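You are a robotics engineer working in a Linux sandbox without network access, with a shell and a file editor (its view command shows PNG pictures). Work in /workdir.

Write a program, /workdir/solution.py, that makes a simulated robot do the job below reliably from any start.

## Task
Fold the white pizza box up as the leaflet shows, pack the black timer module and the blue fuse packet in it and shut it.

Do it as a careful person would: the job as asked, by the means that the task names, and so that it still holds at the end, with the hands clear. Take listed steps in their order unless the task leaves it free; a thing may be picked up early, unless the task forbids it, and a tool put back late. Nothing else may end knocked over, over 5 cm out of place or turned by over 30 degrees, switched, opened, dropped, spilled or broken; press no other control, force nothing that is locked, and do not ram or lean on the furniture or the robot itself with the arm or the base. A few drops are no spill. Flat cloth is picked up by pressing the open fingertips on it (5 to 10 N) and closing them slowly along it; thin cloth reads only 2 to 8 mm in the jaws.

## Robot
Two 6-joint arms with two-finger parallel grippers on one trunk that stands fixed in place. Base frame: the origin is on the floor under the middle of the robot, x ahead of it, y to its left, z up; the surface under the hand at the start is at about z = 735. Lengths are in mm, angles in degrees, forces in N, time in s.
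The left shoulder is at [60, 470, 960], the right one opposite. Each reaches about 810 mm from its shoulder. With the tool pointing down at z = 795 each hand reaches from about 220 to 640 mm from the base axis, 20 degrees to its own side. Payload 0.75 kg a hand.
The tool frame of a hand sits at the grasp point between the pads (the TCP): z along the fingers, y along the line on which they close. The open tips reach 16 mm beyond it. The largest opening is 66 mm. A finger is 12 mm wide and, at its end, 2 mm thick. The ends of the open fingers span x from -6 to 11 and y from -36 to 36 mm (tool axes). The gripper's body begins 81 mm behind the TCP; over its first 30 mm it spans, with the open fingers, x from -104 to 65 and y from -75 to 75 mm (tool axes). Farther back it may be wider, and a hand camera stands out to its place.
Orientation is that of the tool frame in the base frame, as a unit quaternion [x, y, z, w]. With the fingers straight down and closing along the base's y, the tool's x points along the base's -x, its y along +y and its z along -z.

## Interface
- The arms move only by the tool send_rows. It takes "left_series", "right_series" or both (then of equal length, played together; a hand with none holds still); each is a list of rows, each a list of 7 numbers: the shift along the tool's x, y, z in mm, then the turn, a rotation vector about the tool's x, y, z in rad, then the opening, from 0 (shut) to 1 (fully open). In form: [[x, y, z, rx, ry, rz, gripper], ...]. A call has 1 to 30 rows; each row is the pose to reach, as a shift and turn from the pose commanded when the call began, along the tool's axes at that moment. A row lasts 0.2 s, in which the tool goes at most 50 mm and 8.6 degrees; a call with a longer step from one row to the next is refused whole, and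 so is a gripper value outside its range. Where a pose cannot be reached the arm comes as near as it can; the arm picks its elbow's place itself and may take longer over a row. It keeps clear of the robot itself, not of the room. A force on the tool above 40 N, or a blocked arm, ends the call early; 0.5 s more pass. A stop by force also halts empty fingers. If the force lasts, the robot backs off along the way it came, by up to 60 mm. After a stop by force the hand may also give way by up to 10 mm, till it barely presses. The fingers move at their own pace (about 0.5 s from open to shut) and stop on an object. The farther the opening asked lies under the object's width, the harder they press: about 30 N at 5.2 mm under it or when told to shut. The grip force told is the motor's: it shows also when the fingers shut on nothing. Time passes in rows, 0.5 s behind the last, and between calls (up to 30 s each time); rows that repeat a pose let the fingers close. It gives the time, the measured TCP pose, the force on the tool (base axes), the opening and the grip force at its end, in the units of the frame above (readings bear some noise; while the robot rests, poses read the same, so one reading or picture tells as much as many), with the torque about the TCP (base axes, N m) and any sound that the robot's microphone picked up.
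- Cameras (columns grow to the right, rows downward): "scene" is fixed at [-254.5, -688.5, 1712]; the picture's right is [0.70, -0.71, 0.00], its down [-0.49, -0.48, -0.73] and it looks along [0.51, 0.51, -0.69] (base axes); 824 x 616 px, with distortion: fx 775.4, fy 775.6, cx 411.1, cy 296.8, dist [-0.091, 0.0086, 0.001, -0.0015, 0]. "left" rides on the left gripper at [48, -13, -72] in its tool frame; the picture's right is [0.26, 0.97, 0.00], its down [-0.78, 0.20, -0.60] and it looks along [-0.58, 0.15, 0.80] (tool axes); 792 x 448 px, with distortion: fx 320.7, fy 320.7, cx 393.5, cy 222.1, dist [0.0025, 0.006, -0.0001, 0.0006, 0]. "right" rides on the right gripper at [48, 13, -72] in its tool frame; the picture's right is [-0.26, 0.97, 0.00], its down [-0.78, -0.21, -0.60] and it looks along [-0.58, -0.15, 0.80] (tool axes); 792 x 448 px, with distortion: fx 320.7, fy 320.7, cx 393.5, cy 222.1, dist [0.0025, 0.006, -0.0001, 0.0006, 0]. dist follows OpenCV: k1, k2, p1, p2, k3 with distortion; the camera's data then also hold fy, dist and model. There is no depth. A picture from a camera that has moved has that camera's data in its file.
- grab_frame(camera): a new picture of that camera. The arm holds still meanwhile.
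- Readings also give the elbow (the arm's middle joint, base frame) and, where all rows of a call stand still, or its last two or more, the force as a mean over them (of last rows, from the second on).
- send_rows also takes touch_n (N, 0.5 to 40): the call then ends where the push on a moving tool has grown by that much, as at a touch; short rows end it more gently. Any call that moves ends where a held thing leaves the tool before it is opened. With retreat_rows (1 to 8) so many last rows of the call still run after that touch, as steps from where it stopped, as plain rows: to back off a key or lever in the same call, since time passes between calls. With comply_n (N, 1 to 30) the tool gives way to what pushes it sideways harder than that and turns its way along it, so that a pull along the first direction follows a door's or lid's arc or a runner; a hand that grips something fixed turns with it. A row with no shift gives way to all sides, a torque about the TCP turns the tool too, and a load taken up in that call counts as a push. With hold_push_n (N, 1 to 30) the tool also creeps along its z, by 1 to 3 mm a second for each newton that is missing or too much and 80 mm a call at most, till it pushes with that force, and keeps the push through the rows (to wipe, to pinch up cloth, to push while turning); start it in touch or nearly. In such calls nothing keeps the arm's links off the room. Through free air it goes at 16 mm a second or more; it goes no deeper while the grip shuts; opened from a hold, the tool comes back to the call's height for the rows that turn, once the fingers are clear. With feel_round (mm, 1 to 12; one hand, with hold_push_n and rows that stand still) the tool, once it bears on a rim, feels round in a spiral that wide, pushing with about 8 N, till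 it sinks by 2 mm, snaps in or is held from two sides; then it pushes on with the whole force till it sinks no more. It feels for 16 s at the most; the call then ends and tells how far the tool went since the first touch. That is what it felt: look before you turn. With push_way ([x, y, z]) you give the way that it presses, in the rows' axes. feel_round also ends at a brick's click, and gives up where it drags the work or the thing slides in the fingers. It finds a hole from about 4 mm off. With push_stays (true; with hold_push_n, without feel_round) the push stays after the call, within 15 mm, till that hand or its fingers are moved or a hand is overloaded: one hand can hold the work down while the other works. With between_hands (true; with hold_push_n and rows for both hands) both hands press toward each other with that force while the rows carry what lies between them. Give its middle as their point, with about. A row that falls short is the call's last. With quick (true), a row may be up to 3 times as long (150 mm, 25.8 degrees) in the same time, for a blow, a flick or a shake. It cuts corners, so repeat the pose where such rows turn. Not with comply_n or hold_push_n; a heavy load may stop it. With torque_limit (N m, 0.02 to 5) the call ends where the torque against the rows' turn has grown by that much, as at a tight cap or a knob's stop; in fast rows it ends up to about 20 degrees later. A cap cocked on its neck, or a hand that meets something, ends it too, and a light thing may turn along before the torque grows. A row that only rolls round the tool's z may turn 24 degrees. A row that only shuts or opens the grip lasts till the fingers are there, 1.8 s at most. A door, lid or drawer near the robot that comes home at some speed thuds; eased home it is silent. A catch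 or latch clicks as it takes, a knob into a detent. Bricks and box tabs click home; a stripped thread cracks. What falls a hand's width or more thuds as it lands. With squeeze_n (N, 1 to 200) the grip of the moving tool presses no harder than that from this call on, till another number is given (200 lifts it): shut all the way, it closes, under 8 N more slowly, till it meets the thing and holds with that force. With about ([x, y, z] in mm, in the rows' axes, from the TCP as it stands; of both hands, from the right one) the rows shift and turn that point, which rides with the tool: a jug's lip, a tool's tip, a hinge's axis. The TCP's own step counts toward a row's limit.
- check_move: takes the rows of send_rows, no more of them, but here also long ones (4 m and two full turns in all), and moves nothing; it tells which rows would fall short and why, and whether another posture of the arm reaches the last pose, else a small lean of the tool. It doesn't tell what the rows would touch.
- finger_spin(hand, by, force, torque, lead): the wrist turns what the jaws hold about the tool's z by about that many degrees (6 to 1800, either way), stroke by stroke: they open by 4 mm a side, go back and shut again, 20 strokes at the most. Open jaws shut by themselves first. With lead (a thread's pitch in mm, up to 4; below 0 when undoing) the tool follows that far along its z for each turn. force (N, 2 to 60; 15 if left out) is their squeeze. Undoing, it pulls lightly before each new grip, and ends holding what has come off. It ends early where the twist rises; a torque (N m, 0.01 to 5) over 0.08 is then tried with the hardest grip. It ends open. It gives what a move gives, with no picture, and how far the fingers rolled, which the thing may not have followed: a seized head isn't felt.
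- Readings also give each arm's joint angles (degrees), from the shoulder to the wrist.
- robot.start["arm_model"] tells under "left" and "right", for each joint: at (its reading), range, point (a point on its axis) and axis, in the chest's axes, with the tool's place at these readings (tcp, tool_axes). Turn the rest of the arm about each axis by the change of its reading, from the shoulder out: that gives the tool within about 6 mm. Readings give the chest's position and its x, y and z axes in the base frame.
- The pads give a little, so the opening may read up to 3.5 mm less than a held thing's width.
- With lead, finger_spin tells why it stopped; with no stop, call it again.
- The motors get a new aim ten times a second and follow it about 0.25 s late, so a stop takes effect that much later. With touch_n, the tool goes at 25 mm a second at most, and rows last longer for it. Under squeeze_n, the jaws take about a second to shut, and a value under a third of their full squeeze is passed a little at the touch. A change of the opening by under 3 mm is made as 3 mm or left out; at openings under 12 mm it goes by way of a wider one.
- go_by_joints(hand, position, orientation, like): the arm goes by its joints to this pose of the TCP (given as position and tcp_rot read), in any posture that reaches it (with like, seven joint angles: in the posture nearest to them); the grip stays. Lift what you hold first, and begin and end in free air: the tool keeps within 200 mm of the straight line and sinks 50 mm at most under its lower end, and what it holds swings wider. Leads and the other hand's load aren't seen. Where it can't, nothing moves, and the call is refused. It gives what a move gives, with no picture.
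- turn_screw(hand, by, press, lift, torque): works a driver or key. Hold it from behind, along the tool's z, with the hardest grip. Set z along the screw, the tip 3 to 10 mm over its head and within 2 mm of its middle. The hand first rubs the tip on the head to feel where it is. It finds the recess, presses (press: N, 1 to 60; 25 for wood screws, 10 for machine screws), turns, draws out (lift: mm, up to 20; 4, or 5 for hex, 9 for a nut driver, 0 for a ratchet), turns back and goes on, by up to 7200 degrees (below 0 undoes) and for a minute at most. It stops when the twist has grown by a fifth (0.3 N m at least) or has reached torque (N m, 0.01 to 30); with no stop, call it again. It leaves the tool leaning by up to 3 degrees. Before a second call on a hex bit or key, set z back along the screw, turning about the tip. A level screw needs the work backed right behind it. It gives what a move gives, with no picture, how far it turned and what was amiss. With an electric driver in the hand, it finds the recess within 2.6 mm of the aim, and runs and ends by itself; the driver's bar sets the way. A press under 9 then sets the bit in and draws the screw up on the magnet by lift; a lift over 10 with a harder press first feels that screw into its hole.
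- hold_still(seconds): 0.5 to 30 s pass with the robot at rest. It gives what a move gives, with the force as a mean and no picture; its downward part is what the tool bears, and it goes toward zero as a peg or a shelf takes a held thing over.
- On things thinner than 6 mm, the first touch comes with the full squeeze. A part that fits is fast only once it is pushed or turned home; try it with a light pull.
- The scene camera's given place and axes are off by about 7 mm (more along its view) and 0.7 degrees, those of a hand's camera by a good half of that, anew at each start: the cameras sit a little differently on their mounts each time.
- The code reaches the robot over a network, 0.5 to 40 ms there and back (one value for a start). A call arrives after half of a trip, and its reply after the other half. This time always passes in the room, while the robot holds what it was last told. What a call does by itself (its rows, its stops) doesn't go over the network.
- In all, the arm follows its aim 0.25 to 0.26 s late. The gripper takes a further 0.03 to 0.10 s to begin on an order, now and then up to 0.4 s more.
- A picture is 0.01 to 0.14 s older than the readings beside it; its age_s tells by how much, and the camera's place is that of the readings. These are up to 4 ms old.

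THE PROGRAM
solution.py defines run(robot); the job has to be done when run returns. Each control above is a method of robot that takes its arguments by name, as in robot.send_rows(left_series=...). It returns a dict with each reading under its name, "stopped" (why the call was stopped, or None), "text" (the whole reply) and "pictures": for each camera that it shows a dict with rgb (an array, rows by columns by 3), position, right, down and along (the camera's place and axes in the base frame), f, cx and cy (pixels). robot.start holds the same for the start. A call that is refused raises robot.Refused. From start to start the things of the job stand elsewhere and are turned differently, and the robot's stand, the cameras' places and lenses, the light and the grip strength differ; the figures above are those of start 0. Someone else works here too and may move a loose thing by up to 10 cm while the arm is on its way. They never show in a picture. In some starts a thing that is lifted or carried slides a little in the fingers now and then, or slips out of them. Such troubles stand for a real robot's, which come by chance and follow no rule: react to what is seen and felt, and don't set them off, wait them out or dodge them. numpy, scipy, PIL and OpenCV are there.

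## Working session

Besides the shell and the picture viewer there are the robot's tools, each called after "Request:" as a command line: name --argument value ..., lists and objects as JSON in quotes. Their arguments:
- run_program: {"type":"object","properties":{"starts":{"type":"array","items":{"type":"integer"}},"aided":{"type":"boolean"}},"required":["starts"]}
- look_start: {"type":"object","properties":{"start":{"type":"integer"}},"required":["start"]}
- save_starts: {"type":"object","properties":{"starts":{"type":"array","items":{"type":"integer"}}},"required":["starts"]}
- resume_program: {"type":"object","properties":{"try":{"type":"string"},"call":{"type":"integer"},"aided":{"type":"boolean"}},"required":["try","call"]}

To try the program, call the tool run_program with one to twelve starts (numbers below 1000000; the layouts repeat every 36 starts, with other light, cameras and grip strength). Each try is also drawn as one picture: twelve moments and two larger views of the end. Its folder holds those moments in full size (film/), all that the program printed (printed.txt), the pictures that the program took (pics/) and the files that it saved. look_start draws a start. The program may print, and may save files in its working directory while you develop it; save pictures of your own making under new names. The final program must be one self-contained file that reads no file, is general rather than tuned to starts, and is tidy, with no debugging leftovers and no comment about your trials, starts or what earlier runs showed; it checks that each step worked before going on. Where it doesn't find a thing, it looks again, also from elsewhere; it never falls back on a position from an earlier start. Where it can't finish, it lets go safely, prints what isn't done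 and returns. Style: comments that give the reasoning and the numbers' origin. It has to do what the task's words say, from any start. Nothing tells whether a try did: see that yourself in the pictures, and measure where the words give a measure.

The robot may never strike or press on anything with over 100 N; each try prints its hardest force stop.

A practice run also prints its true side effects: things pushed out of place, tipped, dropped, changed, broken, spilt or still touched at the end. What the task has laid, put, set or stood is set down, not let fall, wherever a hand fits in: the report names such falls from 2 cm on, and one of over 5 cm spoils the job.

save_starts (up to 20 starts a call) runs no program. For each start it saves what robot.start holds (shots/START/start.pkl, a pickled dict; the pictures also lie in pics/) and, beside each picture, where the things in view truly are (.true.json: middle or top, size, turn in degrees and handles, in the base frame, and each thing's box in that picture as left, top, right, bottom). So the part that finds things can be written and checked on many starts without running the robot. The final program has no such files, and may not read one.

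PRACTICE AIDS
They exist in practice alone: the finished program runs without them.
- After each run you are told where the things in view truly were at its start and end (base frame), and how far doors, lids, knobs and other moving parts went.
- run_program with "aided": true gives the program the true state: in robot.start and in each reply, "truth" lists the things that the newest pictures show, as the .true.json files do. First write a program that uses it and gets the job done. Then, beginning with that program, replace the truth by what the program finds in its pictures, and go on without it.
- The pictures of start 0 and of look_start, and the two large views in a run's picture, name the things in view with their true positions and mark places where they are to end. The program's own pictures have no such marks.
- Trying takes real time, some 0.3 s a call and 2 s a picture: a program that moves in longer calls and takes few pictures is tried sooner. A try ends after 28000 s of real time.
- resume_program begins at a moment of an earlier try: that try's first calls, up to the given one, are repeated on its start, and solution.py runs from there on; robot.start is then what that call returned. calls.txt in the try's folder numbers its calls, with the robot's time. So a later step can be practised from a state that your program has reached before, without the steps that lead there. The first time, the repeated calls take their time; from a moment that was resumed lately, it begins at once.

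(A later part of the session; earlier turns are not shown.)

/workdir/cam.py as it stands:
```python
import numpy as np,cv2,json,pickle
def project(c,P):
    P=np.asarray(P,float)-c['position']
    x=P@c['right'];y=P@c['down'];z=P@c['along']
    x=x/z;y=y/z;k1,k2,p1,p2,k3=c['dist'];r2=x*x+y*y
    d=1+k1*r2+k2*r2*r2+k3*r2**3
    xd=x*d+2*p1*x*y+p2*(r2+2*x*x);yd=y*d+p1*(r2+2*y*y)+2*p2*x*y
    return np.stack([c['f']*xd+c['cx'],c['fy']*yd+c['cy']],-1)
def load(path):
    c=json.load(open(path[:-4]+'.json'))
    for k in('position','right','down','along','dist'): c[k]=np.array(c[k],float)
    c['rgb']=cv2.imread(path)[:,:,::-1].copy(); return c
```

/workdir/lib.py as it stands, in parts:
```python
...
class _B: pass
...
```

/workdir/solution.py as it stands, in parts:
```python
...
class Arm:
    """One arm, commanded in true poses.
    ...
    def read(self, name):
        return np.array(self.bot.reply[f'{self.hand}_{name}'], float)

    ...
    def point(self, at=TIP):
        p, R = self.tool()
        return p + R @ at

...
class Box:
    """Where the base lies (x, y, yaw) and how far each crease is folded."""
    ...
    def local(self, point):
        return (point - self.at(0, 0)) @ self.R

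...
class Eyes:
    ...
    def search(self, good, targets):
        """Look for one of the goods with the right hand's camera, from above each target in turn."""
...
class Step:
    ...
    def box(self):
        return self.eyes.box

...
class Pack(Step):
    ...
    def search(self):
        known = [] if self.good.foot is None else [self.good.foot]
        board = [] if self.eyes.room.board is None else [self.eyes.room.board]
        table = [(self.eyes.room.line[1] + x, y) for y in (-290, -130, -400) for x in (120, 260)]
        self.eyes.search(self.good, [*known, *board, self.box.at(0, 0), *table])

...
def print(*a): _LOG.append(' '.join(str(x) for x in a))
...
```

```bash
cd /workdir && sed -n 331,640p src/g_steps.py; cat src/j_job.py src/z_debug.py
```

```text
        Path(helper).relax().by(Z * 70).over(ridge.slack(side * 20 + V * 90 + Z * 40), 80).to(ridge.slack(back * 30)).to(ridge.slack(Z * 6)).play()
        helper.settle()
        self.bot.heard, pinch = '', Pose(arm.point(), arm.goal.R)
        Path(helper).to(ridge.but(load=-Z * 20), 5).wait(1).play()
        for force in (8, 14, 20, 26):
            Path(arm).to(pinch.but(load=-Z * force), 2).wait(3).play()
            if self.bot.heard.count('click') >= 2:
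                break
        Path(arm).to(Pose(arm.point(), pinch.R), 3).by(0, 3, width=40).wait(1).play(squeeze_n=200)
        Path(helper).relax().by(back * 40).play()
        Path(arm).by(Z * 60).play()


class Raise(Step):
    """Swing the back wall and the lid up, leading them by the flap's outer face.

    The fingertip sticks to the card and would buckle the lid if it crept toward the crease, so
    it runs on a spiral that widens by 2.5 mm.
    """
    name, top, result = 'back', 100., {'back': 45., 'lid': 4.}
    spots = [(u, v) for v in (0, 15) for u in (0, -30, 30)]

    def done(self, box):
        return box.angle['back'] >= 33

    def stages(self, box):
        return np.linspace(box.angle['back'], self.top, 6)

    def moving_card(self, box):
        return swept([box, box.but({'back': 90})])

    def pose(self, box, a, sign, skew):
        raised = box.but({'back': min(a, 90), 'lid': box.angle['lid'] + max(a - 90, 0)})
        _, along, n = raised.on('lid', 0, 0)[1].T
        point = raised.on('flap', 0, 225.7, -1)[0] + along * np.interp(a, [0, 90], [1, 3.5])
        R = leaning(-box.V, np.interp(a, [0, 30, 70], [38, 30, 18]), sign * box.V) @ Ry(skew)
        return Pose(point, R, finger(sign), OPEN, n * np.interp(a - box.angle['back'], [0, 15], [0, 1.8]))

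    def run(self):
        V = self.box.V
        self.engage(self.at(self.box.angle['back']).slack(V * 22 + Z * 55))
        start = self.box.angle['back']
        self.line_up(self.at(start).slack(V * 16))
        Path(self.arm).to(self.at(start), 3).through(map(self.at, steps(start, self.top, 4))).play()
        self.bot.hold(8)
        self.leave(Path(self.arm).through(self.at(a).slack() for a in steps(self.top, 36, 8)).by(V * 12).by(Z * 70))


class Pack(Step):
    """The right hand takes one of the goods across its width and sets it down in its half of the box.

    The places leave 12 mm or more to where the wings and the flap come down.
    """
    result, packed, LEANS = {}, False, (0, 15, -15, 28, -28)

    def __init__(self, good, u):
        self.good, self.name, self.u = good, good.name, u

    def done(self, box):
        return self.packed

    def grip(self, foot, yaw, lean, width=0.):
        return Pose(foot + 4 * Z, Rz(yaw) @ frame(-Z, Y) @ Ry(lean), TIP, width)

    def team(self, box):
        box = box.but(place=(0, 0, 0))
        ways = {(yaw, lean): abs(lean) / 4 for yaw, lean in product(range(0, 360, 90), self.LEANS)}
        return Team(Strokes(ways, lambda *way: [self.grip(box.at(self.u, 9, CARD), *way)], box.standing()), hands=('right',))

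    def stroke(self, count, first, last, lean):
        """From where the good lies to its place, no higher than it must be to pass what stands in its way."""
        foot, spot, card = self.good.foot, self.box.at(self.u, 9, CARD), self.box.standing()
        poses = []
        for t in np.linspace(0, 1, count):
            point = foot + (spot - foot) * t
            away = np.maximum(norm(card[:, :2] - point[:2], axis=1) - 52, 0)
            point[2] = max(TABLE + 36, (card[:, 2] + 11 - away).max())
            poses.append(self.grip(point, first + (last - first) * t, lean))
        return [self.grip(foot, first, lean), *poses, self.grip(spot, last, lean)]

    def reach(self):
        """Hover over the good till its own camera shows it right under the fingers. Returns the way to carry it."""
        arm, good, eyes = self.arm, self.good, self.eyes
        for _ in range(3):
            square = (self.box.place[2] - good.yaw + 45) % 90 - 45
            ways = {(first, first + square + turn, lean): abs(lean) / 4 + abs(square + turn) / 60 for first, turn, lean
                    in product((good.yaw, good.yaw + 180), range(-180, 181, 90), self.LEANS)}
            team = Team(Strokes(ways, lambda *way: self.stroke(6, *way), self.box.standing()), hands=('right',))
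            score, _, (first, last, lean), _ = team.choose(eyes.room, (0, 0, 0))
            print('    way', round(score), round(first), round(last), lean)
            if score < -15:
                break
            foot, yaw, grip = good.foot, good.yaw, self.grip(good.foot, first, lean, OPEN)
            self.bot.travel({arm: grip.slack(-80 * grip.R[:, 2])}, eyes.headroom())
            if not good.find(eyes.view('right'), foot, self.box):
                self.search()
            turned = (good.yaw - yaw + 90) % 180 - 90
            if norm(good.foot - foot) < 12 and abs(turned) < 12:
                return first + turned, last, lean
        raise Trouble(f'the {self.name} could not be reached')

    def search(self):
        known = [] if self.good.foot is None else [self.good.foot]
        board = [] if self.eyes.room.board is None else [self.eyes.room.board]
        table = [(self.eyes.room.line[1] + x, y) for y in (-290, -130, -400) for x in (120, 260)]
        self.eyes.search(self.good, [*known, *board, self.box.at(0, 0), *table])

    def check_grip(self):
        if abs(self.arm.width + 1.5 - self.good.size[1]) > 5:    # the pads give by up to 3.5 mm
            raise Trouble(f'the {self.name} is not in the fingers')

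    def set_down(self, pose):
        self.line_up(pose.slack(8 * Z), 5)
        self.line_up(pose, 3)
        self.bot.laden = False
        Path(self.arm).by(0, 4, width=self.good.size[1] + 11).wait(1).by(-70 * pose.R[:, 2]).play()

    def run(self):
        arm, good = self.arm, self.good
        self.eyes.aside(self.helper)
        self.search()
        way = self.reach()
        grip, *carry, _ = self.stroke(int(norm(self.box.local(good.foot)) / 16) + 4, *way)
        self.line_up(grip.but(-22 * grip.R[:, 2], width=OPEN))
        self.line_up(grip.but(width=OPEN), 3)
        Path(arm).through([grip]).wait(5).play(squeeze_n=good.squeeze)
        self.check_grip()
        try:
            self.bot.laden = True
            Path(arm).to(carry[0], 4).through(carry).play()
            self.check_grip()
            self.eyes.glance(arm, strict=True)
            self.set_down(self.stroke(2, *way)[-1])
        except Trouble:
            if arm.width > good.size[1] - 8 and self.bot.laden:    # still held, so it goes back where it lay
                nearest = int(np.argmin([norm(pose.point[:2] - arm.point()[:2]) for pose in carry]))
                Path(arm).to(carry[nearest], 5).through(carry[nearest::-1]).play()
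                self.set_down(grip)
            raise
        finally:
            self.bot.laden, good.foot = False, arm.point()
        self.search()
        u, v, _ = self.box.local(good.corners()).T
        print('    packed', u, v)
        self.packed = np.abs(u).max() < 78 and -31 < v.min() and v.max() < 56


class Shut(Step):
    """Lead the lid over, tuck the flap in behind the front wall and press the lid home.

    The stage `a` is the sum of the back wall's and the lid's angles. From 150 on the hand forks
    the box's back corner: one finger lies on the lid, the other backs the back wall.
    """
    name, result = 'lid', {'back': 88., 'lid': 92., 'flap': 87., 'wing-': 90., 'wing+': 90.}
    # The tucking fingertip's track (v, h), the lid's stage there, and how much harder it pushes.
    TUCK = ((-66, 73, 158, 1), (-58, 68, 159, 3), (-52, 64, 160, 2), (-49, 62, 160, 0), (-49.5, 55, 163, 0), (-50, 50, 166, 0))

    def done(self, box):
        return box.angle['back'] >= 82 and box.angle['back'] + box.angle['lid'] >= 174

    def start(self, box):
        return box.angle['back'] + .7 * box.angle['lid']

    def pose(self, box, a, sign, skew):
        V, start = box.V, self.start(box)
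        bent = box.but({'back': min(a, 90), 'lid': max(a - 90, 0)})
        point, R = bent.on('lid', 0, 104.7 + np.interp(a, [80, 140, 148], [100, 104, 55]), -1)
        if a < 81:
            point = bent.on('lid', 0, 217.7, -1)[0] - np.interp(a, [45, 81], [16, 13]) * (V * sind(9) + Z * cosd(9))
        width, tilt = np.interp(a, [160, 170], [60, OPEN]), np.interp(a, [100, 135, 148, 158], [30, 22, 22, 30])
        force = min(np.interp(a, [90, 140, 148], [2, 2.8, 5]), (a - start) / 20)
        load = unit(R[:, 2] - Z * np.interp(a, [100, 140], [0, 1])) * force
        return Pose(point, leaning(-V, tilt, sign * V) @ Ry(skew), finger(-sign, width + 2), width, load)

    def tucker(self, box, v, h, sign, skew):
        return Pose(box.at(0, v, h), leaning(box.V, 45, sign * box.V) @ Ry(skew))

    def team(self, box):
        box = box.but(place=(0, 0, 0))
        lead = Strokes(SKEWS, lambda *way: [self.pose(box, a, *way) for a in (self.start(box), 135, 158, 166)], NOTHING)
        tuck = Strokes(SKEWS, lambda *way: [self.tucker(box, *spot, *way) for spot in ((-56, WALL), (-56, WALL), (-88, 78), (-50, 50))],
                       NOTHING)
        return Team(lead, tuck)

    def hold_pose(self):
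        return self.tucker(self.box, -56, WALL + .5, *self.helps[0])

    def run(self):
        arm, helper, V = self.arm, self.helper, self.box.V
        self.engage(self.at(self.start(self.box)).slack(V * 22 + Z * 10))
        box, start = self.box, self.start(self.box)
        Path(arm).to(self.at(start), 3).through(map(self.at, (*steps(start, 140, 4), *steps(140, 148, 1)))).play()
        Path(helper).relax().by(Z * 6).by(Z * 8 - V * 35).to(self.tucker(box, -88, 78, *self.helps[0])).play()
        Path(arm).through(map(self.at, steps(148, 158, 4))).play()
        helper.settle()
        force = lift = 0
        for v, h, a, harder in self.TUCK:
            force, lid = min(force + harder, 6), self.at(a)
            tuck = self.tucker(box, v, h + lift, *self.helps[0]).but(load=V * force)
            Path(helper).to(tuck, 2).play(Path(arm).to(lid.but(load=lid.load - V * force), 2))
            # The box may shift between the hands, so the tuck is measured from the finger on the back wall.
            got, wall = box.local(helper.point()), box.local(arm.point(finger(self.way[0], lid.width)))
            if v > -60:
                force += .2 * ((v - 63) - (got[1] - wall[1]))
                lift += .7 * (h - got[2])
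        Path(helper).relax().by(Z * 5 - V * 25).play(Path(arm).to(lid, 2))
        path = Path(arm).through(self.at(a).but(load=-6 * Z) for a in (170, 174, 178, 181))
        path.to(path.end.but(load=-14 * Z), 4).play()
        self.bot.hold(10)
        Path(arm).relax().by(Z * 8 + V * 3, 3).by(Z * 45 + V * 10, 5).play()


class Move:
    """One straight stroke that shifts and turns the box by `move`, and how well the arms could do it."""

    def __init__(self, room, box, move):
        self.move, self.score = move, -np.inf
        boxes = [self.along(box, t) for t in np.linspace(0, 1, 7)]
        lying = lying_room(room, box, np.array([b.place for b in boxes]))
        if lying.min() > min(lying[0], lying[-1], 18) - 3:
            self.score, self.hand, way, helps = self.team(boxes).choose(room, (0, 0, 0))
            self.ways = way, *helps

    def along(self, box, t):
        return box.but(place=box.place + self.move * t)

    def parts(self):
        """Fractions of the stroke, one for each row, 8 mm apart."""
        return steps(0, 1, 8 / (norm(self.move * SLIDE_MM) + 16))


class Slide(Move):
    """Drag the flat blank with a fingertip of each hand; card grips the pads better than the mat.

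    A panel rubs on the mat at its corners, so the fingertips steer well only near corners far apart.
    """
    push = 10.
    SPOTS = {(s * u, v): name + tag * (name == 'side') for s, tag in ((-1, '-'), (1, '+')) for name, u, v in (
        ('flap', 58, 236), ('lid', 72, 200), ('back', 76, 83), ('side', 113, 0), ('front', 76, -85), ('inner', 70, -135))}

    def team(self, boxes):
        spots = [spot for spot, name in self.SPOTS.items() if all(boxes[0].angle[NAMES[i]] < 5 for i in family(NAMES.index(name)))]
        strokes = []
        for directions in ((-80, -45, -10), (10, 45, 80)):
            ways = {way: abs(way[2] - 27) / 8 for way in fingertip_ways(spots, directions, (10, 20, 32), (0,))}
            strokes.append(Strokes(ways, lambda spot, *way: [fingertip(b.at(*spot, CARD), *way) for b in boxes[::3]], NOTHING, True))
        team = Team(*strokes, hands=('left',))
        team.gaps[0] = np.minimum(team.gaps[0], (cdist(*(s.point[:, 0] for s in strokes)) - 140) / 8)
        return team

    def perform(self, eyes):
        bot = eyes.bot

        def tips(t):
            return [fingertip(self.along(eyes.box, t).at(*spot, CARD), *way) for spot, *way in self.ways]
        bot.travel({arm: tip.slack(Z * 25) for arm, tip in zip(bot.arms, tips(0))}, eyes.headroom())
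        eyes.glance(bot.left, strict=True)
        bot.play([Path(arm).to(tip.slack(Z * 6), 2).to(tip.but(load=-Z * self.push), 4) for arm, tip in zip(bot.arms, tips(0))])
        paths, start = [Path(arm) for arm in bot.arms], np.array([arm.point(arm.goal.at) for arm in bot.arms])
        for t in self.parts():
            for path, tip in zip(paths, tips(t)):
                along = tip.point - path.end.point
                path.append(tip.but(load=(.45 * along / max(norm(along), 2) - Z) * self.push))    # friction on the mat
        bot.play(paths)
        end = np.array([arm.point(arm.goal.at) for arm in bot.arms])
        print('    dragged', (end - [tip.point for tip in tips(1)]).ravel(), bot.reply['left_ft_force'], bot.reply['right_ft_force'])
        bot.play([Path(arm).to(arm.goal.but(point=np.append(point[:2], TABLE + CARD), load=-Z * self.push), 1).relax().by(Z * 40)
                  for arm, point in zip(bot.arms, end)])
        # The box has gone as the fingertips have, unless they slipped.
        turn = wrap(np.subtract(*(atand(*(line[0] - line[1])[1::-1]) for line in (end, start))))
        origin = end.mean(0) + Rz(turn) @ (eyes.box.at(0, 0) - start.mean(0))
        eyes.box = eyes.box.but(place=(*origin[:2], wrap(eyes.box.place[2] + turn)))


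class Draw(Move):
    """Draw the box along by a side wall, lifted by 2 mm so that only its own weight rubs on the mat."""

    def team(self, boxes):
        ways = {way: cost for way, cost in PINCHES.items() if boxes[0].angle['side+' if way[0] > 0 else 'side-'] > 70}
        strokes = Strokes(ways, lambda *way: [wall_pinch(box, 0, *way) for box in boxes], NOTHING)
        strokes.clear = Strokes(ways, lambda *way: [wall_pinch(boxes[0], 0, *way)], boxes[0].standing()).clear
        return Team(strokes)

    def perform(self, eyes):
        bot, arm = eyes.bot, getattr(eyes.bot, self.hand)

        def pinch(t):
            return wall_pinch(self.along(eyes.box, t), 0, *self.ways[0])
        bot.travel({arm: pinch(0).slack(-40 * pinch(0).R[:, 2], width=30), bot.other(arm): parked(bot.other(arm))}, eyes.headroom())
        eyes.glance(arm, strict=True)
        Path(arm).to(pinch(0).but(width=30), 4).play()
        arm.settle()
        Path(arm).through([pinch(0)]).wait(2).play(squeeze_n=16)
        try:
            Path(arm).by(2 * Z, 2).through(pinch(t).but(2 * Z) for t in self.parts()).to(pinch(1), 2).play()
        finally:
            eyes.box = self.along(eyes.box, min(self.parts(), key=lambda t: norm(pinch(t).p - arm.tool()[0]) + norm(rvec(pinch(t).R.T @ arm.tool()[1]))))
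        Path(arm).by(0, 3, width=28).by(-45 * arm.goal.R[:, 2]).play(squeeze_n=200)


# ---------------------------------------------------------------- the job
def leaflet(box):
    """The stages of the job in the leaflet's order. Within a stage the first step that is missing comes next."""
    near, far = '-+' if cosd(box.place[2]) > 0 else '+-'
    s = {'-': -1, '+': 1}
    return [
        [Lift('side' + near, 'side' + far), Lift('side' + far, 'side' + near),
         *(Fold('side' + tag, [(-20 * s[tag], 0), (-40 * s[tag], 0)], 140, 76, 82.) for tag in (near, far))],
        [Ear('front', far), Ear('front', near)],
        [Ear('back', near), Ear('back', far)],
        [Tip('front', (0, -88)), Roll()],
        # The flap is left springy, at about 55 degrees: its push on the front wall is what keeps the lid shut.
        [Tip('flap', (0, 238)), Fold('flap', [(0, 140), (0, 125), (-40, 130), (40, 130)], 97, 42, 54.)],
        [Lift('wing' + near, 'wing' + far), Lift('wing' + far, 'wing' + near),
         *(Fold('wing' + tag, [(-u * s[tag], v) for u, v in ((20, 140), (10, 160), (-10, 130), (45, 135))], 158, 88, 95.)
           for tag in (far, near))],
        # What is already folded is checked once more, since it cannot be mended with the lid up.
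        [Roll(), Ear('back', near), Ear('back', far), Raise()],
        [Pack(good, u) for good, u in zip(goods(), (-36, 38))],
        [Shut()]]


class Job:
    def __init__(self, robot):
        self.bot = Bot(robot)
        self.eyes = Eyes(self.bot)

    def attempt(self, action, *changes):
        """Do something, get the hands out of it if it goes wrong, and look at what came of it."""
        try:
            action()
        except Trouble as trouble:
            print('Trying again:', trouble)
            self.let_go()
        self.eyes.look(*changes)

    def let_go(self):
        for _ in range(2):
            try:
                paths = [Path(arm).by(0, 4, width=max(arm.width, 20) if arm.goal.width == 0 else arm.goal.width) for arm in self.bot.arms]
                return self.bot.play([path.by(-path.end.R[:, 2] * 30).by(Z * 50) for path in paths], squeeze_n=200)
            except Trouble:
                pass

    def move_box(self, coming):
        """Bring the box to a place that suits the coming steps, in as few strokes as the arms allow."""
        eyes = self.eyes
        goal, promised = best_place(eyes.room, eyes.box, coming)
        print('goal', PLACES[goal], round(promised))
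        for _ in range(8):
            off = norm(difference(PLACES[goal], eyes.box.place) * SLIDE_MM)
            if off < 8 or off < 35 and coming[0].plan(eyes)[0] > min(promised - 3, 6) and eyes.lies_well():
                return
            before, route = routes(eyes.room, eyes.box)[1], [goal]
            while before[route[-1]] >= 0:
                route.append(before[route[-1]])
            kind, moves = Draw if max(eyes.box.angle['side-'], eyes.box.angle['side+']) > 70 else Slide, []
            for target in dict.fromkeys(route[int(part * (len(route) - 1))] for part in (0, .3, .5, .7, .85)):
                moves.append(kind(eyes.room, eyes.box, difference(PLACES[target], eyes.box.place)))
                if moves[-1].score > 4:
                    break
            move = max(moves, key=lambda m: m.score)
            if move.score < -10:
                return
            print('slide', move.move, round(move.score), move.ways, move.hand)
            self.attempt(lambda: move.perform(eyes))

    def finish(self, stage, later):
        eyes, placed = self.eyes, False
        while missing := [step for step in stage if not step.done(eyes.box)]:
            step = missing[0]
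            score, *plan = step.plan(eyes)
            if not placed and (score < 3 or not eyes.lies_well()):
                self.move_box(missing + later)
                placed = True
                continue
            step.tries, placed = step.tries + 1, False
            if step.tries > 5:
                raise Trouble(f'this step did not work: {step}')
            print('STEP', step, round(score), plan)
            if score > -15:
                self.attempt(lambda: step.perform(eyes, *plan), step.result)

    def work(self, stages):
        for i, stage in enumerate(stages):
            self.finish(stage, sum(stages[i + 1:], []))

# ---------------- practice-only helpers
import builtins,traceback,pickle
np.set_printoptions(precision=1,suppress=True,linewidth=200)
_LOG=[];_REC=[];_N=[0];TRUTH={}
def print(*a): _LOG.append(' '.join(str(x) for x in a))
class _Spy:
    def __init__(s,r): s._r=r;s.start=r.start;s.Refused=r.Refused;_tr(r.start)
    def __getattr__(s,k):
        f=getattr(s._r,k)
        def g(**kw):
            _N[0]+=1
            r=f(**kw);_tr(r)
            if r.get('stopped'): print('  [stopped]',_N[0],r['stopped'][:140])
            for a,b in r.items():
                if 'reach' in a or 'sound' in a or not a.startswith(('left','right','time','chest','taken','stop','text','pictures','truth','hardest','the ')): print('  [key]',_N[0],a[:12],str(b)[:130])
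            for l in r['text'].split('\n'):
                if not l.startswith(('left','right','time','chest','taken','stop','hardest','heard')): print('  [txt]',_N[0],l[:140])
            _REC.append((k,kw,{a:b for a,b in r.items() if a not in('pictures','text')}))
            return r
        return g
def _tr(r):
    for e in r.get('truth') or []: TRUTH[e['name'].replace('white pizza box ','')]=dict(e,n=_N[0])
TN={'white pizza box':('base',0,0),'front wall':('front',0,-83.2),'wall top':('top',0,-108.2),'inner wall':('inner',0,-132.5),'back wall':('back',0,83.3),'lid':('lid',0,161.3),'lid flap':('flap',0,234.9)}
for w,s,t in(('left',-1,'-'),('right',1,'+')):
    TN.update({w+' side':('side'+t,s*113.2,0),w+' front ear':('front ear'+t,s*113,-85.3),w+' back ear':('back ear'+t,s*113,82.6),w+' lid wing':('wing'+t,s*102.7,164)})
def true_box():
    last=max(e['n'] for e in TRUTH.values());b=TRUTH['white pizza box']
    box=Box((*b['centre'][:2],b['yaw']),{TN[n][0]:e['now'] for n,e in TRUTH.items() if n in TN and 'now' in e})
    use=[n for n,e in TRUTH.items() if n in TN and e['n']>=last-1]
    def res(x):
        R,t=box.but(place=x).frames();return np.concatenate([(t[NAMES.index(TN[n][0])]+R[NAMES.index(TN[n][0])]@[*TN[n][1:],0]-TRUTH[n]['centre'])[:2] for n in use]+[(x-box.place)*.05])
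    return box.but(place=least_squares(res,box.place,loss='soft_l1').x)
def short(n): return (''.join(w[0] for w in n.split()) if ' ' in n else n[:2])+(n[-1] if n[-1] in '+-' else '')
def angles(b=None):
    b=b or true_box();return f'#{_N[0]} '+' '.join(f"{short(n)}={a:.0f}" for n,a in b.angle.items() if abs(a)>=1.5)+f" |{b.place}"

import time,base64,zlib
STATE=dict(marks={},gauge=None);RESUME=None;OVERRIDE=False;_T0=time.time()
def mine():
    t=true_box();a,b=STATE['gauge'];return t.but(place=[*(b.origin+b.R@a.R.T@(t.origin-a.origin))[:2],wrap(t.place[2]+b.place[2]-a.place[2])])
def off(box,t):
    last=max(e['n'] for e in TRUTH.values());fresh={TN[n][0] for n,e in TRUTH.items() if n in TN and e['n']>=last-1}
    d=difference(box.place,t.place);da={n:box.angle[n]-t.angle[n] for n in NAMES if n in fresh}
    return d,da,f'off {d} '+' '.join(f'{short(n)}{a:+.0f}' for n,a in da.items() if abs(a)>2.5)
_track=track
def track(views,box,result,*a):
    n=_N[0]-len(views);STATE['marks'][n]=(box.place,box.angle,dict(result),STATE.get('stage',0));t0=time.process_time()
    b=_track(views,box,result,*a)
    if not TRUTH: print('  look',n,angles(b) if b else None);return b
    t=mine();STATE.setdefault('truth',{})[n]=(t.place,t.angle)
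    if b:
        d,da,text=off(b,t);c,e=agreement(views,b);bad=norm(d*SLIDE_MM)>6 or max(abs(a) for n,a in da.items() if n not in('top','inner'))>7
        print('  look',n,angles(t).split(' ',1)[1],text,f'{c.sum():.0f}/{e.sum()} {time.process_time()-t0:.1f}s','BAD'*int(bad))
    else: print('  look',n,angles(t),'LOST')
    return t if OVERRIDE and (not b or bad) else b
_glance=Eyes.glance
def glance(self,arm,*a,**k):
    before=self.box;view=self.view;vs=[]
    self.view=lambda c:(vs.append(view(c)),vs[0])[1]
    try: _glance(self,arm,*a,**k)
    finally:
        del self.view;c,e=agreement(vs,self.box);STATE.setdefault('glances',{})[_N[0]]=(before.place,before.angle,a)
        print('    glance',_N[0],arm.hand,f'{c.sum():.0f}/{e.sum()}',difference(self.box.place,before.place),off(self.box,mine())[2] if TRUTH else '')
Eyes.glance=glance
def main(robot):
    if RESUME: _N[0]=RESUME[0]
    J=Job(robot);E=J.eyes;first=0
    if RESUME:
        STATE.update(pickle.loads(zlib.decompress(base64.b64decode(RESUME[1]))));E.room=Room.__new__(Room);E.room.__dict__.update(STATE['room'])
        if STATE.get('g'): STATE['gauge']=[Box(p) for p in STATE['g']]
        for a,c in zip(J.bot.arms,STATE['cal']): a.cal=c;a.forget()
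        J.bot.restate();place,angle,result,first=STATE['marks'][RESUME[0]];E.box=Box(place,angle);STATE['stage']=first
    else:
        E.calibrate();STATE.update(cal=[a.cal for a in J.bot.arms],room=E.room.__dict__,place=E.box.place);result={}
        if TRUTH: STATE['gauge']=true_box(),E.box;STATE['g']=[b.place for b in STATE['gauge']]
    E.look(result);stages=leaflet(Box(STATE['place']))
    for i in range(first,min(len(stages),LAST+1)):
        STATE['stage']=i;J.finish(stages[i],sum(stages[i+1:],[]));print(f"-- stage {i} done, robot {J.bot.reply['time_s']:.0f} s, real {time.time()-_T0:.0f} s")
    J.bot.hold(5);E.look()
LAST=99
def run(robot):
    try: main(_Spy(robot))
    except Exception: print(traceback.format_exc()[-900:]);builtins.print(traceback.format_exc()[-200:])
    open('log.txt','w').write('\n'.join(_LOG).replace('np.float64','')+'\n');pickle.dump(_REC,open('rec.pkl','wb'));STATE['gauge']=None;pickle.dump(STATE,open('state.pkl','wb'))
```

```bash
cd /workdir && cat lib.py res.py sl.sh mk.sh exp.py; ls runs/046_start4 runs/046_start4/film | head -40; for s in 4 30 17 33 23; do echo "== $s"; grep -n -A8 -m1 "STEP roll" runs/046_start$s/log.txt | cut -c1-260; done
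```

```text
import glob
exec(''.join(open(f).read() for f in sorted(glob.glob('/workdir/src/[a-y]_*.py'))))
import pickle,json,time,sys
np.set_printoptions(precision=1,suppress=True,linewidth=200)
from cam import load
def draw(view,box,k=1):
    im=cv2.resize(np.uint8(view.rgb)[...,::-1],None,fx=k,fy=k,interpolation=cv2.INTER_CUBIC);e=Edges(view,box,2)
    for p,c in zip(e.pixel,e.confirmed()): cv2.circle(im,tuple(np.int32(((p+.5)*k-.5)*16)),int(16*1.2),(0,200,0) if c else (0,0,255),-1,cv2.LINE_AA,4)
    return im
class Replay:
    """Plays back a recorded try, whatever the arguments."""
    class Refused(Exception): pass
    def __init__(s,run):
        s.dir=glob.glob(f'/workdir/runs/{run}*')[0]; s.rec=pickle.load(open(s.dir+'/rec.pkl','rb')); s.i=0
        s.pics=[p for p in sorted(glob.glob(s.dir+'/pics/*.png'),key=lambda p:int(p.split('/')[-1].split('_')[0])) if not p.split('/')[-1].startswith('000')]; s.k=0
        s.start=dict(s.rec[0][2])
    def __getattr__(s,name):
        def f(**kw):
            while s.rec[s.i][0]!=name and (name=='grab_frame' or s.rec[s.i][0]!='grab_frame'): s.i+=1
            k,a,r=s.rec[s.i]
            if k!=name: return dict(s.last)
            if name=='send_rows':
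                while s.i+1<len(s.rec) and s.rec[s.i+1][0]=='send_rows': s.i+=1
                k,a,r=s.rec[s.i]
            s.i+=1; r=dict(r)
            if name=='grab_frame': r['pictures']={a['camera']:load(s.pics[s.k])}; s.k+=1
            else: s.last=r
            return r
        return f
def frames_of(run):
    """All grabbed pictures of a try: (call, camera, picture, last readings, truth so far)."""
    r=Replay(run); out=[]; reply={}; truth={}
    for i,(k,a,x) in enumerate(r.rec):
        reply={**reply,**x}
        for e in x.get('truth') or []: truth={**truth,e['name'].replace('white pizza box ',''):dict(e,n=i+1)}
        if k=='grab_frame': out.append((i+1,a['camera'],r.pics[r.k],reply,truth)); r.k+=1
    return out
class _B: pass
def looks(run):
    """{call: (views, last box, result, true box)} for each look of a try."""
    d=glob.glob(f'/workdir/runs/{run}*')[0];st=pickle.load(open(d+'/state.pkl','rb'));F=frames_of(run);out={}
    n0=min(st['marks']) if not F or F[0][0]<min(st['marks']) and 'RESUME=(' in open(d+'/solution.py').read() else 0
    n0=int(re.search(r'RESUME=\((\d+)',open(d+'/solution.py').read())[1]) if n0 else 0
    def view(n):
        (_,c,p,reply,_),=[f for f in F if f[0]+n0==n];bot=_B();bot.reply=reply;arm=Arm(bot,c);arm.cal=st['cal'][c=='right'];return View(load(p),*arm.camera())
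    for n,(place,angle,result,stage) in st['marks'].items():
        try: out[n]=([view(n+1),view(n+2)],Box(place,angle),result,Box(*st['truth'][n]) if n in st.get('truth',{}) else None)
        except ValueError: pass
    return out
#!/usr/bin/env python3
"""res.py RUN CALL [extra python]: build solution.py to resume RUN at a look."""
import sys,glob,pickle,zlib,base64,os
d=glob.glob(f'/workdir/runs/{sys.argv[1]}*')[0];s=pickle.load(open(d+'/state.pkl','rb'));n=int(sys.argv[2]);assert n in s['marks'],sorted(s['marks'])
s['marks']={n:s['marks'][n]};s.pop('truth',0);s.pop('glances',0)
open('/workdir/tmp/res.py','w').write(f"RESUME=({n},'{base64.b64encode(zlib.compress(pickle.dumps(s))).decode()}')\n"+'\n'.join(sys.argv[3:])+'\n')
os.system('/workdir/mk.sh tmp/res.py');print(os.path.basename(d))
#!/bin/bash
# sl.sh RUN START [sed range]: short log
grep -v "glance\|dragged\|^  File\|^    [~a-zA-Z]*[(~]\|^Traceback\|^misfit\|^ *~\|^    raise\|^    STATE\|^    try" /workdir/runs/$1_start$2/log.txt | sed -E 's/ off \[[^]]*\]//; s/ [0-9]+\/[0-9]+ [0-9.]+s//; s/\(the readings.*//; s/ +/ /g; s/, /,/g' | sed -n "${3:-1,\$}p" | cut -c1-150
#!/bin/bash
cd /workdir; cat src/[a-y]_*.py src/z_debug.py ${1:-exp.py} > solution.py; python3 -m py_compile solution.py
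LAST=99
runs/046_start4:
calls.txt
film
film.png
log.txt
pics
printed.txt
rec.pkl
solution.py
state.pkl

runs/046_start4/film:
00_0s.png
01_40s.png
02_65s.png
03_108s.png
04_145s.png
05_219s.png
06_277s.png
07_396s.png
08_495s.png
09_688s.png
10_808s.png
11_900s.png
== 4
78:STEP roll front 4 ['right', (20, 1, 30), [((0, 28), 0, 27, 0), (-72, 25, -1, 0)]]
79-    glance 275 left 40/41 [ 1.5 -2.2  0.2] off [ 1.3 -0.8  0.2] 
80-    glance 277 right 17/17 [-0.1  1.3 -0.2] off [ 1.2  0.4 -0.1] 
81-  [stopped] 279 stopped in row 25 (right hand): the force on the tool passed its limit at 44 N (the readings are from after the stop); the commanded pose is
82-Trying again: stopped in row 25 (right hand): the force on the tool passed its limit at 44 N (the readings are from after the stop); the commanded pose is now the measured one
83-  look 283 fr=48 li=2 si-=76 fe-=86 be-=90 si+=77 fe+=86 be+=90 |[360.   23.2 -49.8] off [-0.4  0.7  0.1] fr+45 in+71 283/331 1.5s BAD
84-goal [380. -20. -40.] 7
85-slide [ 20.4 -43.9   9.8] 17 ((-1, 1, 0),) left
86-    glance 287 left 45/59 [ 0.1  1.6 -0.1] off [-0.3  2.3 -0.1] fr+45 in+71
== 30
75:STEP roll front 4 ['left', (-20, -1, 30), [((20, 28), 180, 27, -90), (72, 25, -1, 0)]]
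76-    glance 262 right 14/14 [ 0.3 -0.3  0.1] off [ 0.6 -1.  -0. ] fr-5 to+3 in+4
77-    glance 264 left 8/32 [0. 0. 0.] off [ 0.7 -1.  -0. ] fr-5 to+3 in+4
78-  [stopped] 270 stopped in row 9 (left hand): the force on the tool passed its limit at 40 N (the readings are from after the stop); the commanded pose is n
79-Trying again: stopped in row 9 (left hand): the force on the tool passed its limit at 40 N (the readings are from after the stop); the commanded pose is now the measured one
80-  look 274 fr=54 to=29 in=7 si-=77 fe-=87 be-=89 si+=77 fe+=86 be+=90 |[ 441.3   12.5 -137.2] off [-0.1 -1.1 -0. ] fr+52 to-24 in+50 ba-3 259/296 2.4s BAD
81-goal [ 420.   40. -130.] 5
82-slide [-21.2  28.6   7.2] 18 ((1, -1, 0),) right
83-    glance 278 right 31/35 [-0.4  1.1  0.1] off [-0.5  0.1  0.1] fr+52 to-24 in+50 ba-3 li+3
== 17
102:STEP roll front 0 ['right', (20, 1, 30), [((-20, 28), 0, 27, -90), (-72, 25, -1, 10)]]
103-    glance 336 left 25/27 [0.3 0.9 0.1] off [-0.2  0.7  0.1] 
104-    glance 338 right 16/21 [-1.4 -3.4  0.1] off [-1.6 -2.7  0.2] 
105-  look 357 fr=53 to=56 in=6 si-=82 fe-=86 be-=91 si+=82 fe+=87 be+=90 |[449.  -13.7 -59.4] off [-0.1 -0.5  0.1] fr+83 to-42 in-5 fe-+15 293/331 1.2s BAD
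106-goal [440. -20. -70.] 1
107-slide [ -8.8  -5.7 -10.7] 15 ((-1, -1, 0),) left
108-    glance 361 left 49/55 [-0.1  0.5  0.1] off [-0.2 -0.1  0.1] fr+83 to-42 in-5 fe-+15
109-  look 367 fr=53 to=56 in=6 si-=80 fe-=86 be-=91 si+=82 fe+=87 be+=90 |[442.5 -20.  -69.8] off [ 1.   0.3 -0.1] fr+83 to-42 in-5 273/304 0.5s BAD
110-STEP roll front 1 ['right', (20, 1, 0), [((-20, 28), 0, 40, -90), (-72, 25, -1, 0)]]
== 33
59:STEP roll front 2 ['right', (20, 1, 30), [((-20, 28), 0, 27, -90), (-72, 25, -1, 10)]]
60-    glance 212 left 30/30 [ 2.   0.1 -0. ] off [ 1.9 -0.1 -0. ] 
61-    glance 214 right 0/31 [0. 0. 0.] off [ 1.9 -0.1 -0. ] 
62-  [key] 229 heard click, click
63-  look 234 fr=89 to=81 in=98 si-=89 fe-=90 be-=90 si+=89 fe+=90 be+=90 |[424.4 -17.9 -60.7] off [ 1.2 -0.8 -0.1] fr+45 to-59 in-96 fe--11 fe+-20 285/327 1.7s BAD
64-goal [400.   0. -60.] 1
65-slide [-25.6  18.7   0.8] 13 ((1, 1, -15),) right
66-    glance 238 right 58/62 [0.3 0.6 0.1] off [ 1.5 -0.2  0.1] fr+45 to-59 in-96 fe--11 fe+-20
67-  look 246 fr=89 to=81 in=98 si-=89 fe-=90 be-=90 si+=89 fe+=90 be+=90 |[402.6   0.8 -60.3] off [1.1 0.1 0. ] fr+46 to-58 in-95 fe--11 fe+-14 279/322 0.5s BAD
== 23
67:STEP roll front 5 ['left', (-20, -1, 30), [((20, 28), 180, 27, -90), (72, 25, 1, 0)]]
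68-    glance 251 right 23/25 [ 0.3 -0.8 -0.5] off [ 0.3 -1.4 -0.5] 
69-    glance 253 left 22/22 [ 0.8 -0.9  0.6] off [ 1.1 -2.3  0.1] 
70-  [key] 266 heard click, click
71-  look 271 fr=89 to=81 in=98 si-=89 fe-=90 be-=91 si+=89 fe+=90 be+=90 |[ 381.9   39.9 -129.5] off [-0.4 -0.4 -0.2] fr+43 to-73 in-97 fe--10 fe+-10 276/319 1.6s BAD
72-goal [ 380.   40. -130.] 2
73-STEP roll front 2 ['left', (-20, -1, 15), [((20, 28), 180, 27, 90), (72, 25, 1, 0)]]
74-    glance 275 right 26/32 [ 0.4 -0.4  0.1] off [ 0.  -0.7 -0. ] fr+43 to-73 in-98 fe--10 fe+-10
75-    glance 277 left 37/46 [-0.4 -0.   0. ] off [-0.7 -0.7 -0. ] fr+46 to-72 in-97 fe--10 fe+-10
```

```bash
cd /workdir && ls src_041; grep -n "def " src_041/d_ops.py; sed -n '/def roll_front/,/^def [a-z_]*(/p' src_041/d_ops.py
```

```text
a_base.py
b_box.py
d_ops.py
z_debug.py
3:    def __init__(self, robot):
7:    def outward(self, arm, point): return unit((point - SHOULDER[arm.hand]) * [1, 1, 0])
9:    def pressing_pose(self, arm, points, avoid, cards, tilts=(20, 30, 40), fan=(-90, -60, -30, 0, 30, 60, 90)):
24:    def press(self, arm, point, R, force):
28:    def park(self, arm):
34:    def slide(self, goal, tol=8.):
62:    def log(self, s, arm, f):
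65:    def best_way(self, arm, ways, score=False):
67:        def room(way):
77:    def hold_down(self, arm, spots, avoid, cards, force=14):
82:    def scoop(self, edge, d, slope, tilt, sign, skew, under):
89:    def lift_rest(self, name, far, arm, top=48.):
92:        def pose(a, sign, skew):
116:    def fold(self, name, arm, spots, top=170., dwell=1., stiff=1.):
118:        def pose(a, sign, skew):
137:    def pinch_pose(self, box, name, spot, sign, lean, width=0.):
142:    def fold_ear(self, name, arm, top=146., dwell=8.):
144:        def pose(a, sign, lean, width=0., wall=76.):
160:    def prebend(self, name, arm, handles, spots, top=42., dwell=3.):
163:        def tipped(a):
165:        def pose(a, handle, sign, lean, follow, width=0.):
184:    def roll_front(self, arm):
186:        def pose(a, sign, skew):
216:    def raise_lid(self, arm, top=100., dwell=8.):
218:        def pose(a, sign, skew):
236:    def shut(self, arm):
238:        def pose(a, sign, skew):
246:        def front(v, h, sign, skew): return self.box.at(0, v, h), leaning(V, 45, sign * V) @ Ry(skew), TIP, 0.
    def roll_front(self, arm):
        holder = self.bot.other(arm); a0 = self.box.angle['front']
        def pose(a, sign, skew):
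            """a runs on past 90 by the curl of the two upper creases."""
            curl = max(a - 90, 0); V = self.box.V
            Q, t = self.box.copy(front=min(a, 90), top=curl / 2, inner=curl / 2).frames()['inner']; n = Q[:, 2]
            tilt = np.interp(a, [90, 180, 200, 225, 250], [35, 20, 8, -2, -3])
            tip = t + Q @ [20, -111.3 - 30, -CARD / 2]
            if a < 76: tip = t + Q @ [20, -152.3, -CARD / 2] + 11 * (V * sind(14) - Z * cosd(14))
            width = np.interp(a, [45, 90, 150, 180], [14, 66, 66, 46]) if a < 190 else (self.box.local(tip)[1] + 64) / cosd(tilt)
            load = n * np.interp(a, [a0, a0 + 25, 85, 100, 200, 250], [0, 2, 2.5, 6, 6, 6]) + V * np.interp(a, [190, 250], [0, 6])
            return tip, leaning(V, tilt, sign * V) @ Ry(skew), finger(sign, width + (3 if a < 150 else 0)), width / 66, load
        way, S = self.best_way(arm, {(s, k): (abs(k) / 5, [pose(a, s, k) for a in (a0, 60, 90, 135, 180, 225, 270)]) for s in (1, -1) for k in self.SKEWS})
        tip, R, f, grip, _ = pose(a0, *way); V = self.box.V
        self.hold_down(holder, [self.box.at(u, 28, CARD) for u in (0, 20)], S, self.box.standing(), 16).play(arm.path().over(tip - V * 20 + Z * 30, R, f, grip))
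        self.see(arm); a0 = self.box.angle['front']; tip, R, f, grip, _ = pose(a0, *way)
        arm.path().to(tip - V * 16, R, f).play(); arm.settle(f)
        path = arm.path().to(tip, at=f, n=3); lo = a0
        for hi in (170, 215, 245, 270):
            for a in np.linspace(lo, hi, int((hi - lo) / 6) + 2)[1:]: path.add(*pose(a, *way))
            path.play(); self.log(f'{hi} {self.box.local(pose(hi, *way)[0])} w{pose(hi, *way)[3] * 66:.0f}/{arm.width}', arm, pose(hi, *way)[2]); path = arm.path(); lo = hi
        path.add(*pose(270, *way)[:3], 0, pose(270, *way)[4]).wait(2).play(squeeze_n=16); self.log(f'shut {arm.width}', arm, TIP)
        U = self.box.U; spot = self.box.at(-72, -56, 49); S = arm.spheres()
        Rs = [leaning(U, t, g * U) @ Ry(k) for t in (25, 35) for g in (1, -1) for k in (0, 10, -10)]
        sc = [min(gap(S, holder.spheres((spot - R @ TIP, R), 0)), holder.fit(spot - R @ TIP, R)[1], room_gap(holder.spheres((spot - R @ TIP, R), 0)), 20) for R in Rs]
        print(np.round(sc)); R = Rs[int(np.argmax(sc))]
        holder.path().to(n=2).by(Z * 70).over(self.box.at(-90, 40, 90), R).to(spot + Z * 25 - U * 20).to(spot + Z * 6).play(); holder.settle(); self.log('over', holder, TIP)
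        for F in (5, 10, 15, 20, 25):
            holder.path().to(spot, load=-Z * F, n=2).wait(2).play(); self.log(f'press {F} {arm.width}', holder, TIP)
        holder.path().to(n=2).by(Z * 30 - U * 20).play()
        arm.path().to(grip=.45, n=3).by(Z * 60).play(); self.log(f'open', arm, TIP)

    def raise_lid(self, arm, top=100., dwell=8.):
        holder = self.bot.other(arm)
        def pose(a, sign, skew):
            V = self.box.V; box = self.box.copy(back=min(a, 90), lid=max(a - 90, 0)); Q, t = box.frames()['lid']; tilt = np.interp(a, [0, 30, 70], [38, 30, 18])
            Qf, tf = box.frames()['flap']; tip = tf + Qf @ [0, 217.7 + 8, -CARD / 2] + Q[:, 1] * np.interp(a, [0, 90], [1, 3.5])
            return tip, leaning(-V, tilt, sign * V) @ Ry(skew), finger(sign), 1., Q[:, 2] * np.interp(a, [0, 15], [0, 1.8])
        way, S = self.best_way(arm, {(s, k): (abs(k) / 5, [pose(a, s, k) for a in (0, top / 2, top)]) for s in (1, -1) for k in self.SKEWS})
        cards = np.vstack([self.box.standing(), self.box.copy(back=90).standing()]); V = self.box.V
        tip, R, f, grip, _ = pose(0, *way)
        self.hold_down(holder, [self.box.at(u, v, CARD) for u in (0, -30, 30) for v in (0, 15)], S, cards).play(arm.path().over(tip + V * 22 + Z * 55, R, f, grip, 100))
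        self.see(arm); tip, R, f, grip, load = pose(0, *way)
        arm.path().to(tip + V * 16, R, f).play(); arm.settle(f)
        path = arm.path().to(tip, at=f, n=3, load=load); lo = 0
        for hi in (20, 45, top):
            for a in np.linspace(lo, hi, int((hi - lo) / 4) + 2)[1:]: path.add(*pose(a, *way))
            path.play(); self.log(f'{hi} {self.box.local(pose(hi, *way)[0])}', arm, f); path = arm.path(); lo = hi
        self.bot.hold(dwell)
        for a in np.arange(top - 8, 35, -8): path.add(*pose(a, *way)[:4])
        path.by(V * 12).by(Z * 70).play(holder.path().wait(len(path) - 2).to(n=2).by(Z * 70))

    def shut(self, arm):
        tucker = self.bot.other(arm); a0 = self.box.angle['back'] + self.box.angle['lid'] * .7; U, V = self.box.U, self.box.V
        def pose(a, sign, skew):
            Q, t = self.box.copy(back=min(a, 90), lid=max(a - 90, 0)).frames()['lid']; n = Q[:, 2]; r = np.interp(a, [80, 140, 148], [100, 104, 55])
            tip = t + Q @ [0, 104.7 + r, -CARD / 2]
            if a < 81: tip = t + Q @ [0, 217.7, -CARD / 2] - np.interp(a, [a0, 81], [16, 13]) * (V * sind(9) + Z * cosd(9))
            width = np.interp(a, [160, 170], [60, 66]); tilt = np.interp(a, [100, 135, 148, 158], [30, 22, 22, 30])
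            load = unit(n - Z * np.interp(a, [100, 140], [0, 1])) * np.interp(a, [a0, 90, 140, 148], [0, 2, 2.8, 5])
            return tip, leaning(-V, tilt, sign * V) @ Ry(skew), finger(-sign, width + 2), width / 66, load
        way, S = self.best_way(arm, {(s, k): (abs(k) / 5, [pose(a, s, k) for a in (a0, 90, 135, 180)]) for s in (1, -1) for k in self.SKEWS})
        def front(v, h, sign, skew): return self.box.at(0, v, h), leaning(V, 45, sign * V) @ Ry(skew), TIP, 0.
        tuck, _ = self.best_way(tucker, {(s, k): (abs(k) / 5, [front(v, h, s, k) for v, h in ((-56, 46), (-85, 75), (-45, 55))]) for s in (1, -1) for k in self.SKEWS})
        tip, R, f, grip, _ = pose(a0, *way); spot, RT, _, _ = front(-56, 46.5, *tuck)
        tucker.path().over(spot + Z * 12, RT, TIP, 0).play(arm.path().over(tip + V * 22 + Z * 10, R, f, grip, 170)); tucker.settle()
        tucker.path().to(spot, load=-Z * 14, n=4).play(); self.log('hold', tucker, TIP)
        path = arm.path().to(tip, at=f, n=3); lo = a0
        for hi in (90, 140, 148, 158):
            for a in np.linspace(lo, hi, int((hi - lo) / (1 if hi == 148 else 4)) + 2)[1:]: path.add(*pose(a, *way))
            path.play(); self.log(f'{hi} {self.box.local(pose(hi, *way)[0])}', arm, pose(hi, *way)[2]); path = arm.path(); lo = hi
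            if hi == 148: tucker.path().to(n=2).by(Z * 6).by(-V * 35 + Z * 8).to(self.box.at(0, -88, 78)).play()
        tucker.settle(); tip, R, f, grip, load = pose(158, *way); back = finger(way[0], grip * 66); F = 0; lift = 0
        for v, h, a, F0 in ((-66, 73, 158, 1), (-58, 68, 159, 3), (-52, 64, 160, 2), (-49, 62, 160, 1), (-49, 61, 160, 0), (-49.5, 55, 163, 0), (-50, 50, 166, 0)):
            F += F0; tip, R, f, grip, load = pose(a, *way)
            tucker.path().to(self.box.at(0, v, h + lift), load=V * F, n=2).play(arm.path().to(tip, R, f, grip, load=load - V * F, n=2))
            got = self.box.local(tucker.point()); wall = self.box.local(arm.point(finger(way[0], grip * 66)))
            miss = (v - 63) - (got[1] - wall[1]); print('  tuck', v, h, round(F, 1), got, wall, round(miss, 1)); self.log('', tucker, TIP)
            if v > -60: F += .2 * miss; lift += .7 * (h - got[2])
        tucker.path().to(n=2).by(-V * 25 + Z * 5).play(arm.path().to(load=load, n=2)); self.log('left', arm, f)
        path = arm.path()
        for a in (170, 174, 178, 181): path.add(*pose(a, *way)[:4], -Z * 6)
        path.play(); self.log('down', arm, f)
        for F in (10, 14):
            arm.path().to(load=-Z * F, n=2).wait(2).play(); self.log(f'press {F}', arm, f)
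        self.bot.hold(10); arm.path().to(n=2).by(Z * 8 + V * 3, n=3).play(); self.log('8 up', arm, f)
        arm.path().by(Z * 45 + V * 10, n=5).play(); self.log('53 up', arm, f)
```

```bash
cd /workdir && cat > tmp/t20.py <<'E'
from lib import *
import sys
run,a,b=sys.argv[1],int(sys.argv[2]),int(sys.argv[3])
d=glob.glob(f'/workdir/runs/{run}*')[0];rec=pickle.load(open(d+'/rec.pkl','rb'));st=pickle.load(open(d+'/state.pkl','rb'))
n0=int(re.search(r'RESUME=\((\d+)',open(d+'/solution.py').read())[1]) if 'RESUME=(' in open(d+'/solution.py').read() else 0
reply={}
m=max(k for k in st['marks'] if k<=a);box=Box(*st['truth'][m])
for i,(k,kw,r) in enumerate(rec):
    reply={**reply,**r};n=i+1+n0
    if a<=n<=b:
        bot=_B() if 0 else type('B',(),{})();bot.reply=reply;s=f'{n} {k[:5]} {len(kw.get("left_series",[]))}/{len(kw.get("right_series",[]))} t{reply["time_s"]:.0f}'
        for h in('left','right'):
            arm=Arm(bot,h);arm.cal=st['cal'][h=='right'];s+=f' | {box.local(arm.point())} w{arm.width:.0f} F{np.array(reply[h+"_ft_force"])@box.R}'
        t={e['name'].replace('white pizza box ',''):e for e in r.get('truth') or []}
        s+=' '+' '.join(f"{n[:7]}={t[n]['now']:.0f}" for n in('front wall','wall top','inner wall','left side','right side') if n in t)
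        print(s)
E
PYTHONPATH=. python3 tmp/t20.py 046_start4 274 284; echo; PYTHONPATH=. python3 tmp/t20.py 046_start30 262 275; echo;  PYTHONPATH=. python3 tmp/t20.py 046_start17 336 358; echo; PYTHONPATH=. python3 tmp/t20.py 046_start33 212 235; python3 -c "
import pickle
r=pickle.load(open('/workdir/runs/046_start4/rec.pkl','rb'))
print([e for e in r[284][2]['truth'] if 'wall' in e['name']])"
```

```text
[{'name': 'white pizza box inner wall', 'centre': [271.0, -50.0, 790.0], 'handles': [[264.0, -56.0, 799.0]], 'moves': 'turns', 'axis': [-0.64, 0.77, 0.0], 'pivot': [282.0, -41.0, 773.0], 'now': 0.9, 'shut_open': [90.0, 0.0]}, {'name': 'white pizza box wall top', 'centre': [283.0, -40.0, 771.0], 'moves': 'turns', 'axis': [-0.64, 0.77, 0.0], 'pivot': [285.0, -38.0, 768.0], 'now': 0.7, 'shut_open': [90.0, 0.0]}, {'name': 'white pizza box front wall', 'centre': [296.0, -29.0, 753.0], 'moves': 'turns', 'axis': [-0.64, 0.77, 0.0], 'pivot': [307.0, -20.0, 736.0], 'now': 47.8, 'shut_open': [90.0, 0.0]}, {'name': 'white pizza box back wall', 'centre': [419.0, 73.0, 737.0], 'moves': 'turns', 'axis': [0.64, -0.77, 0.0], 'pivot': [402.0, 59.0, 737.0], 'now': -0.0, 'shut_open': [90.0, 0.0]}]Traceback (most recent call last):
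  File "/workdir/tmp/t20.py", line 1, in <module>
    from lib import *
  File "/workdir/lib.py", line 2, in <module>
    exec(''.join(open(f).read() for f in sorted(glob.glob('/workdir/src/[a-y]_*.py'))))
    ~~~~^^^^^^^^^^^^^^^^^^^^^^^^^^^^^^^^^^^^^^^^^^^^^^^^^^^^^^^^^^^^^^^^^^^^^^^^^^^^^^^
  File "<string>", line 12, in <module>
ModuleNotFoundError: No module named 'cv2'
Traceback (most recent call last):
  File "/workdir/tmp/t20.py", line 1, in <module>
    from lib import *
  File "/workdir/lib.py", line 2, in <module>
    exec(''.join(open(f).read() for f in sorted(glob.glob('/workdir/src/[a-y]_*.py'))))
    ~~~~^^^^^^^^^^^^^^^^^^^^^^^^^^^^^^^^^^^^^^^^^^^^^^^^^^^^^^^^^^^^^^^^^^^^^^^^^^^^^^^
  File "<string>", line 12, in <module>
ModuleNotFoundError: No module named 'cv2'
Traceback (most recent call last):
  File "/workdir/tmp/t20.py", line 1, in <module>
    from lib import *
  File "/workdir/lib.py", line 2, in <module>
    exec(''.join(open(f).read() for f in sorted(glob.glob('/workdir/src/[a-y]_*.py'))))
    ~~~~^^^^^^^^^^^^^^^^^^^^^^^^^^^^^^^^^^^^^^^^^^^^^^^^^^^^^^^^^^^^^^^^^^^^^^^^^^^^^^^
  File "<string>", line 12, in <module>
ModuleNotFoundError: No module named 'cv2'
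Traceback (most recent call last):
  File "/workdir/tmp/t20.py", line 1, in <module>
    from lib import *
  File "/workdir/lib.py", line 2, in <module>
    exec(''.join(open(f).read() for f in sorted(glob.glob('/workdir/src/[a-y]_*.py'))))
    ~~~~^^^^^^^^^^^^^^^^^^^^^^^^^^^^^^^^^^^^^^^^^^^^^^^^^^^^^^^^^^^^^^^^^^^^^^^^^^^^^^^
  File "<string>", line 12, in <module>
ModuleNotFoundError: No module named 'cv2'
```

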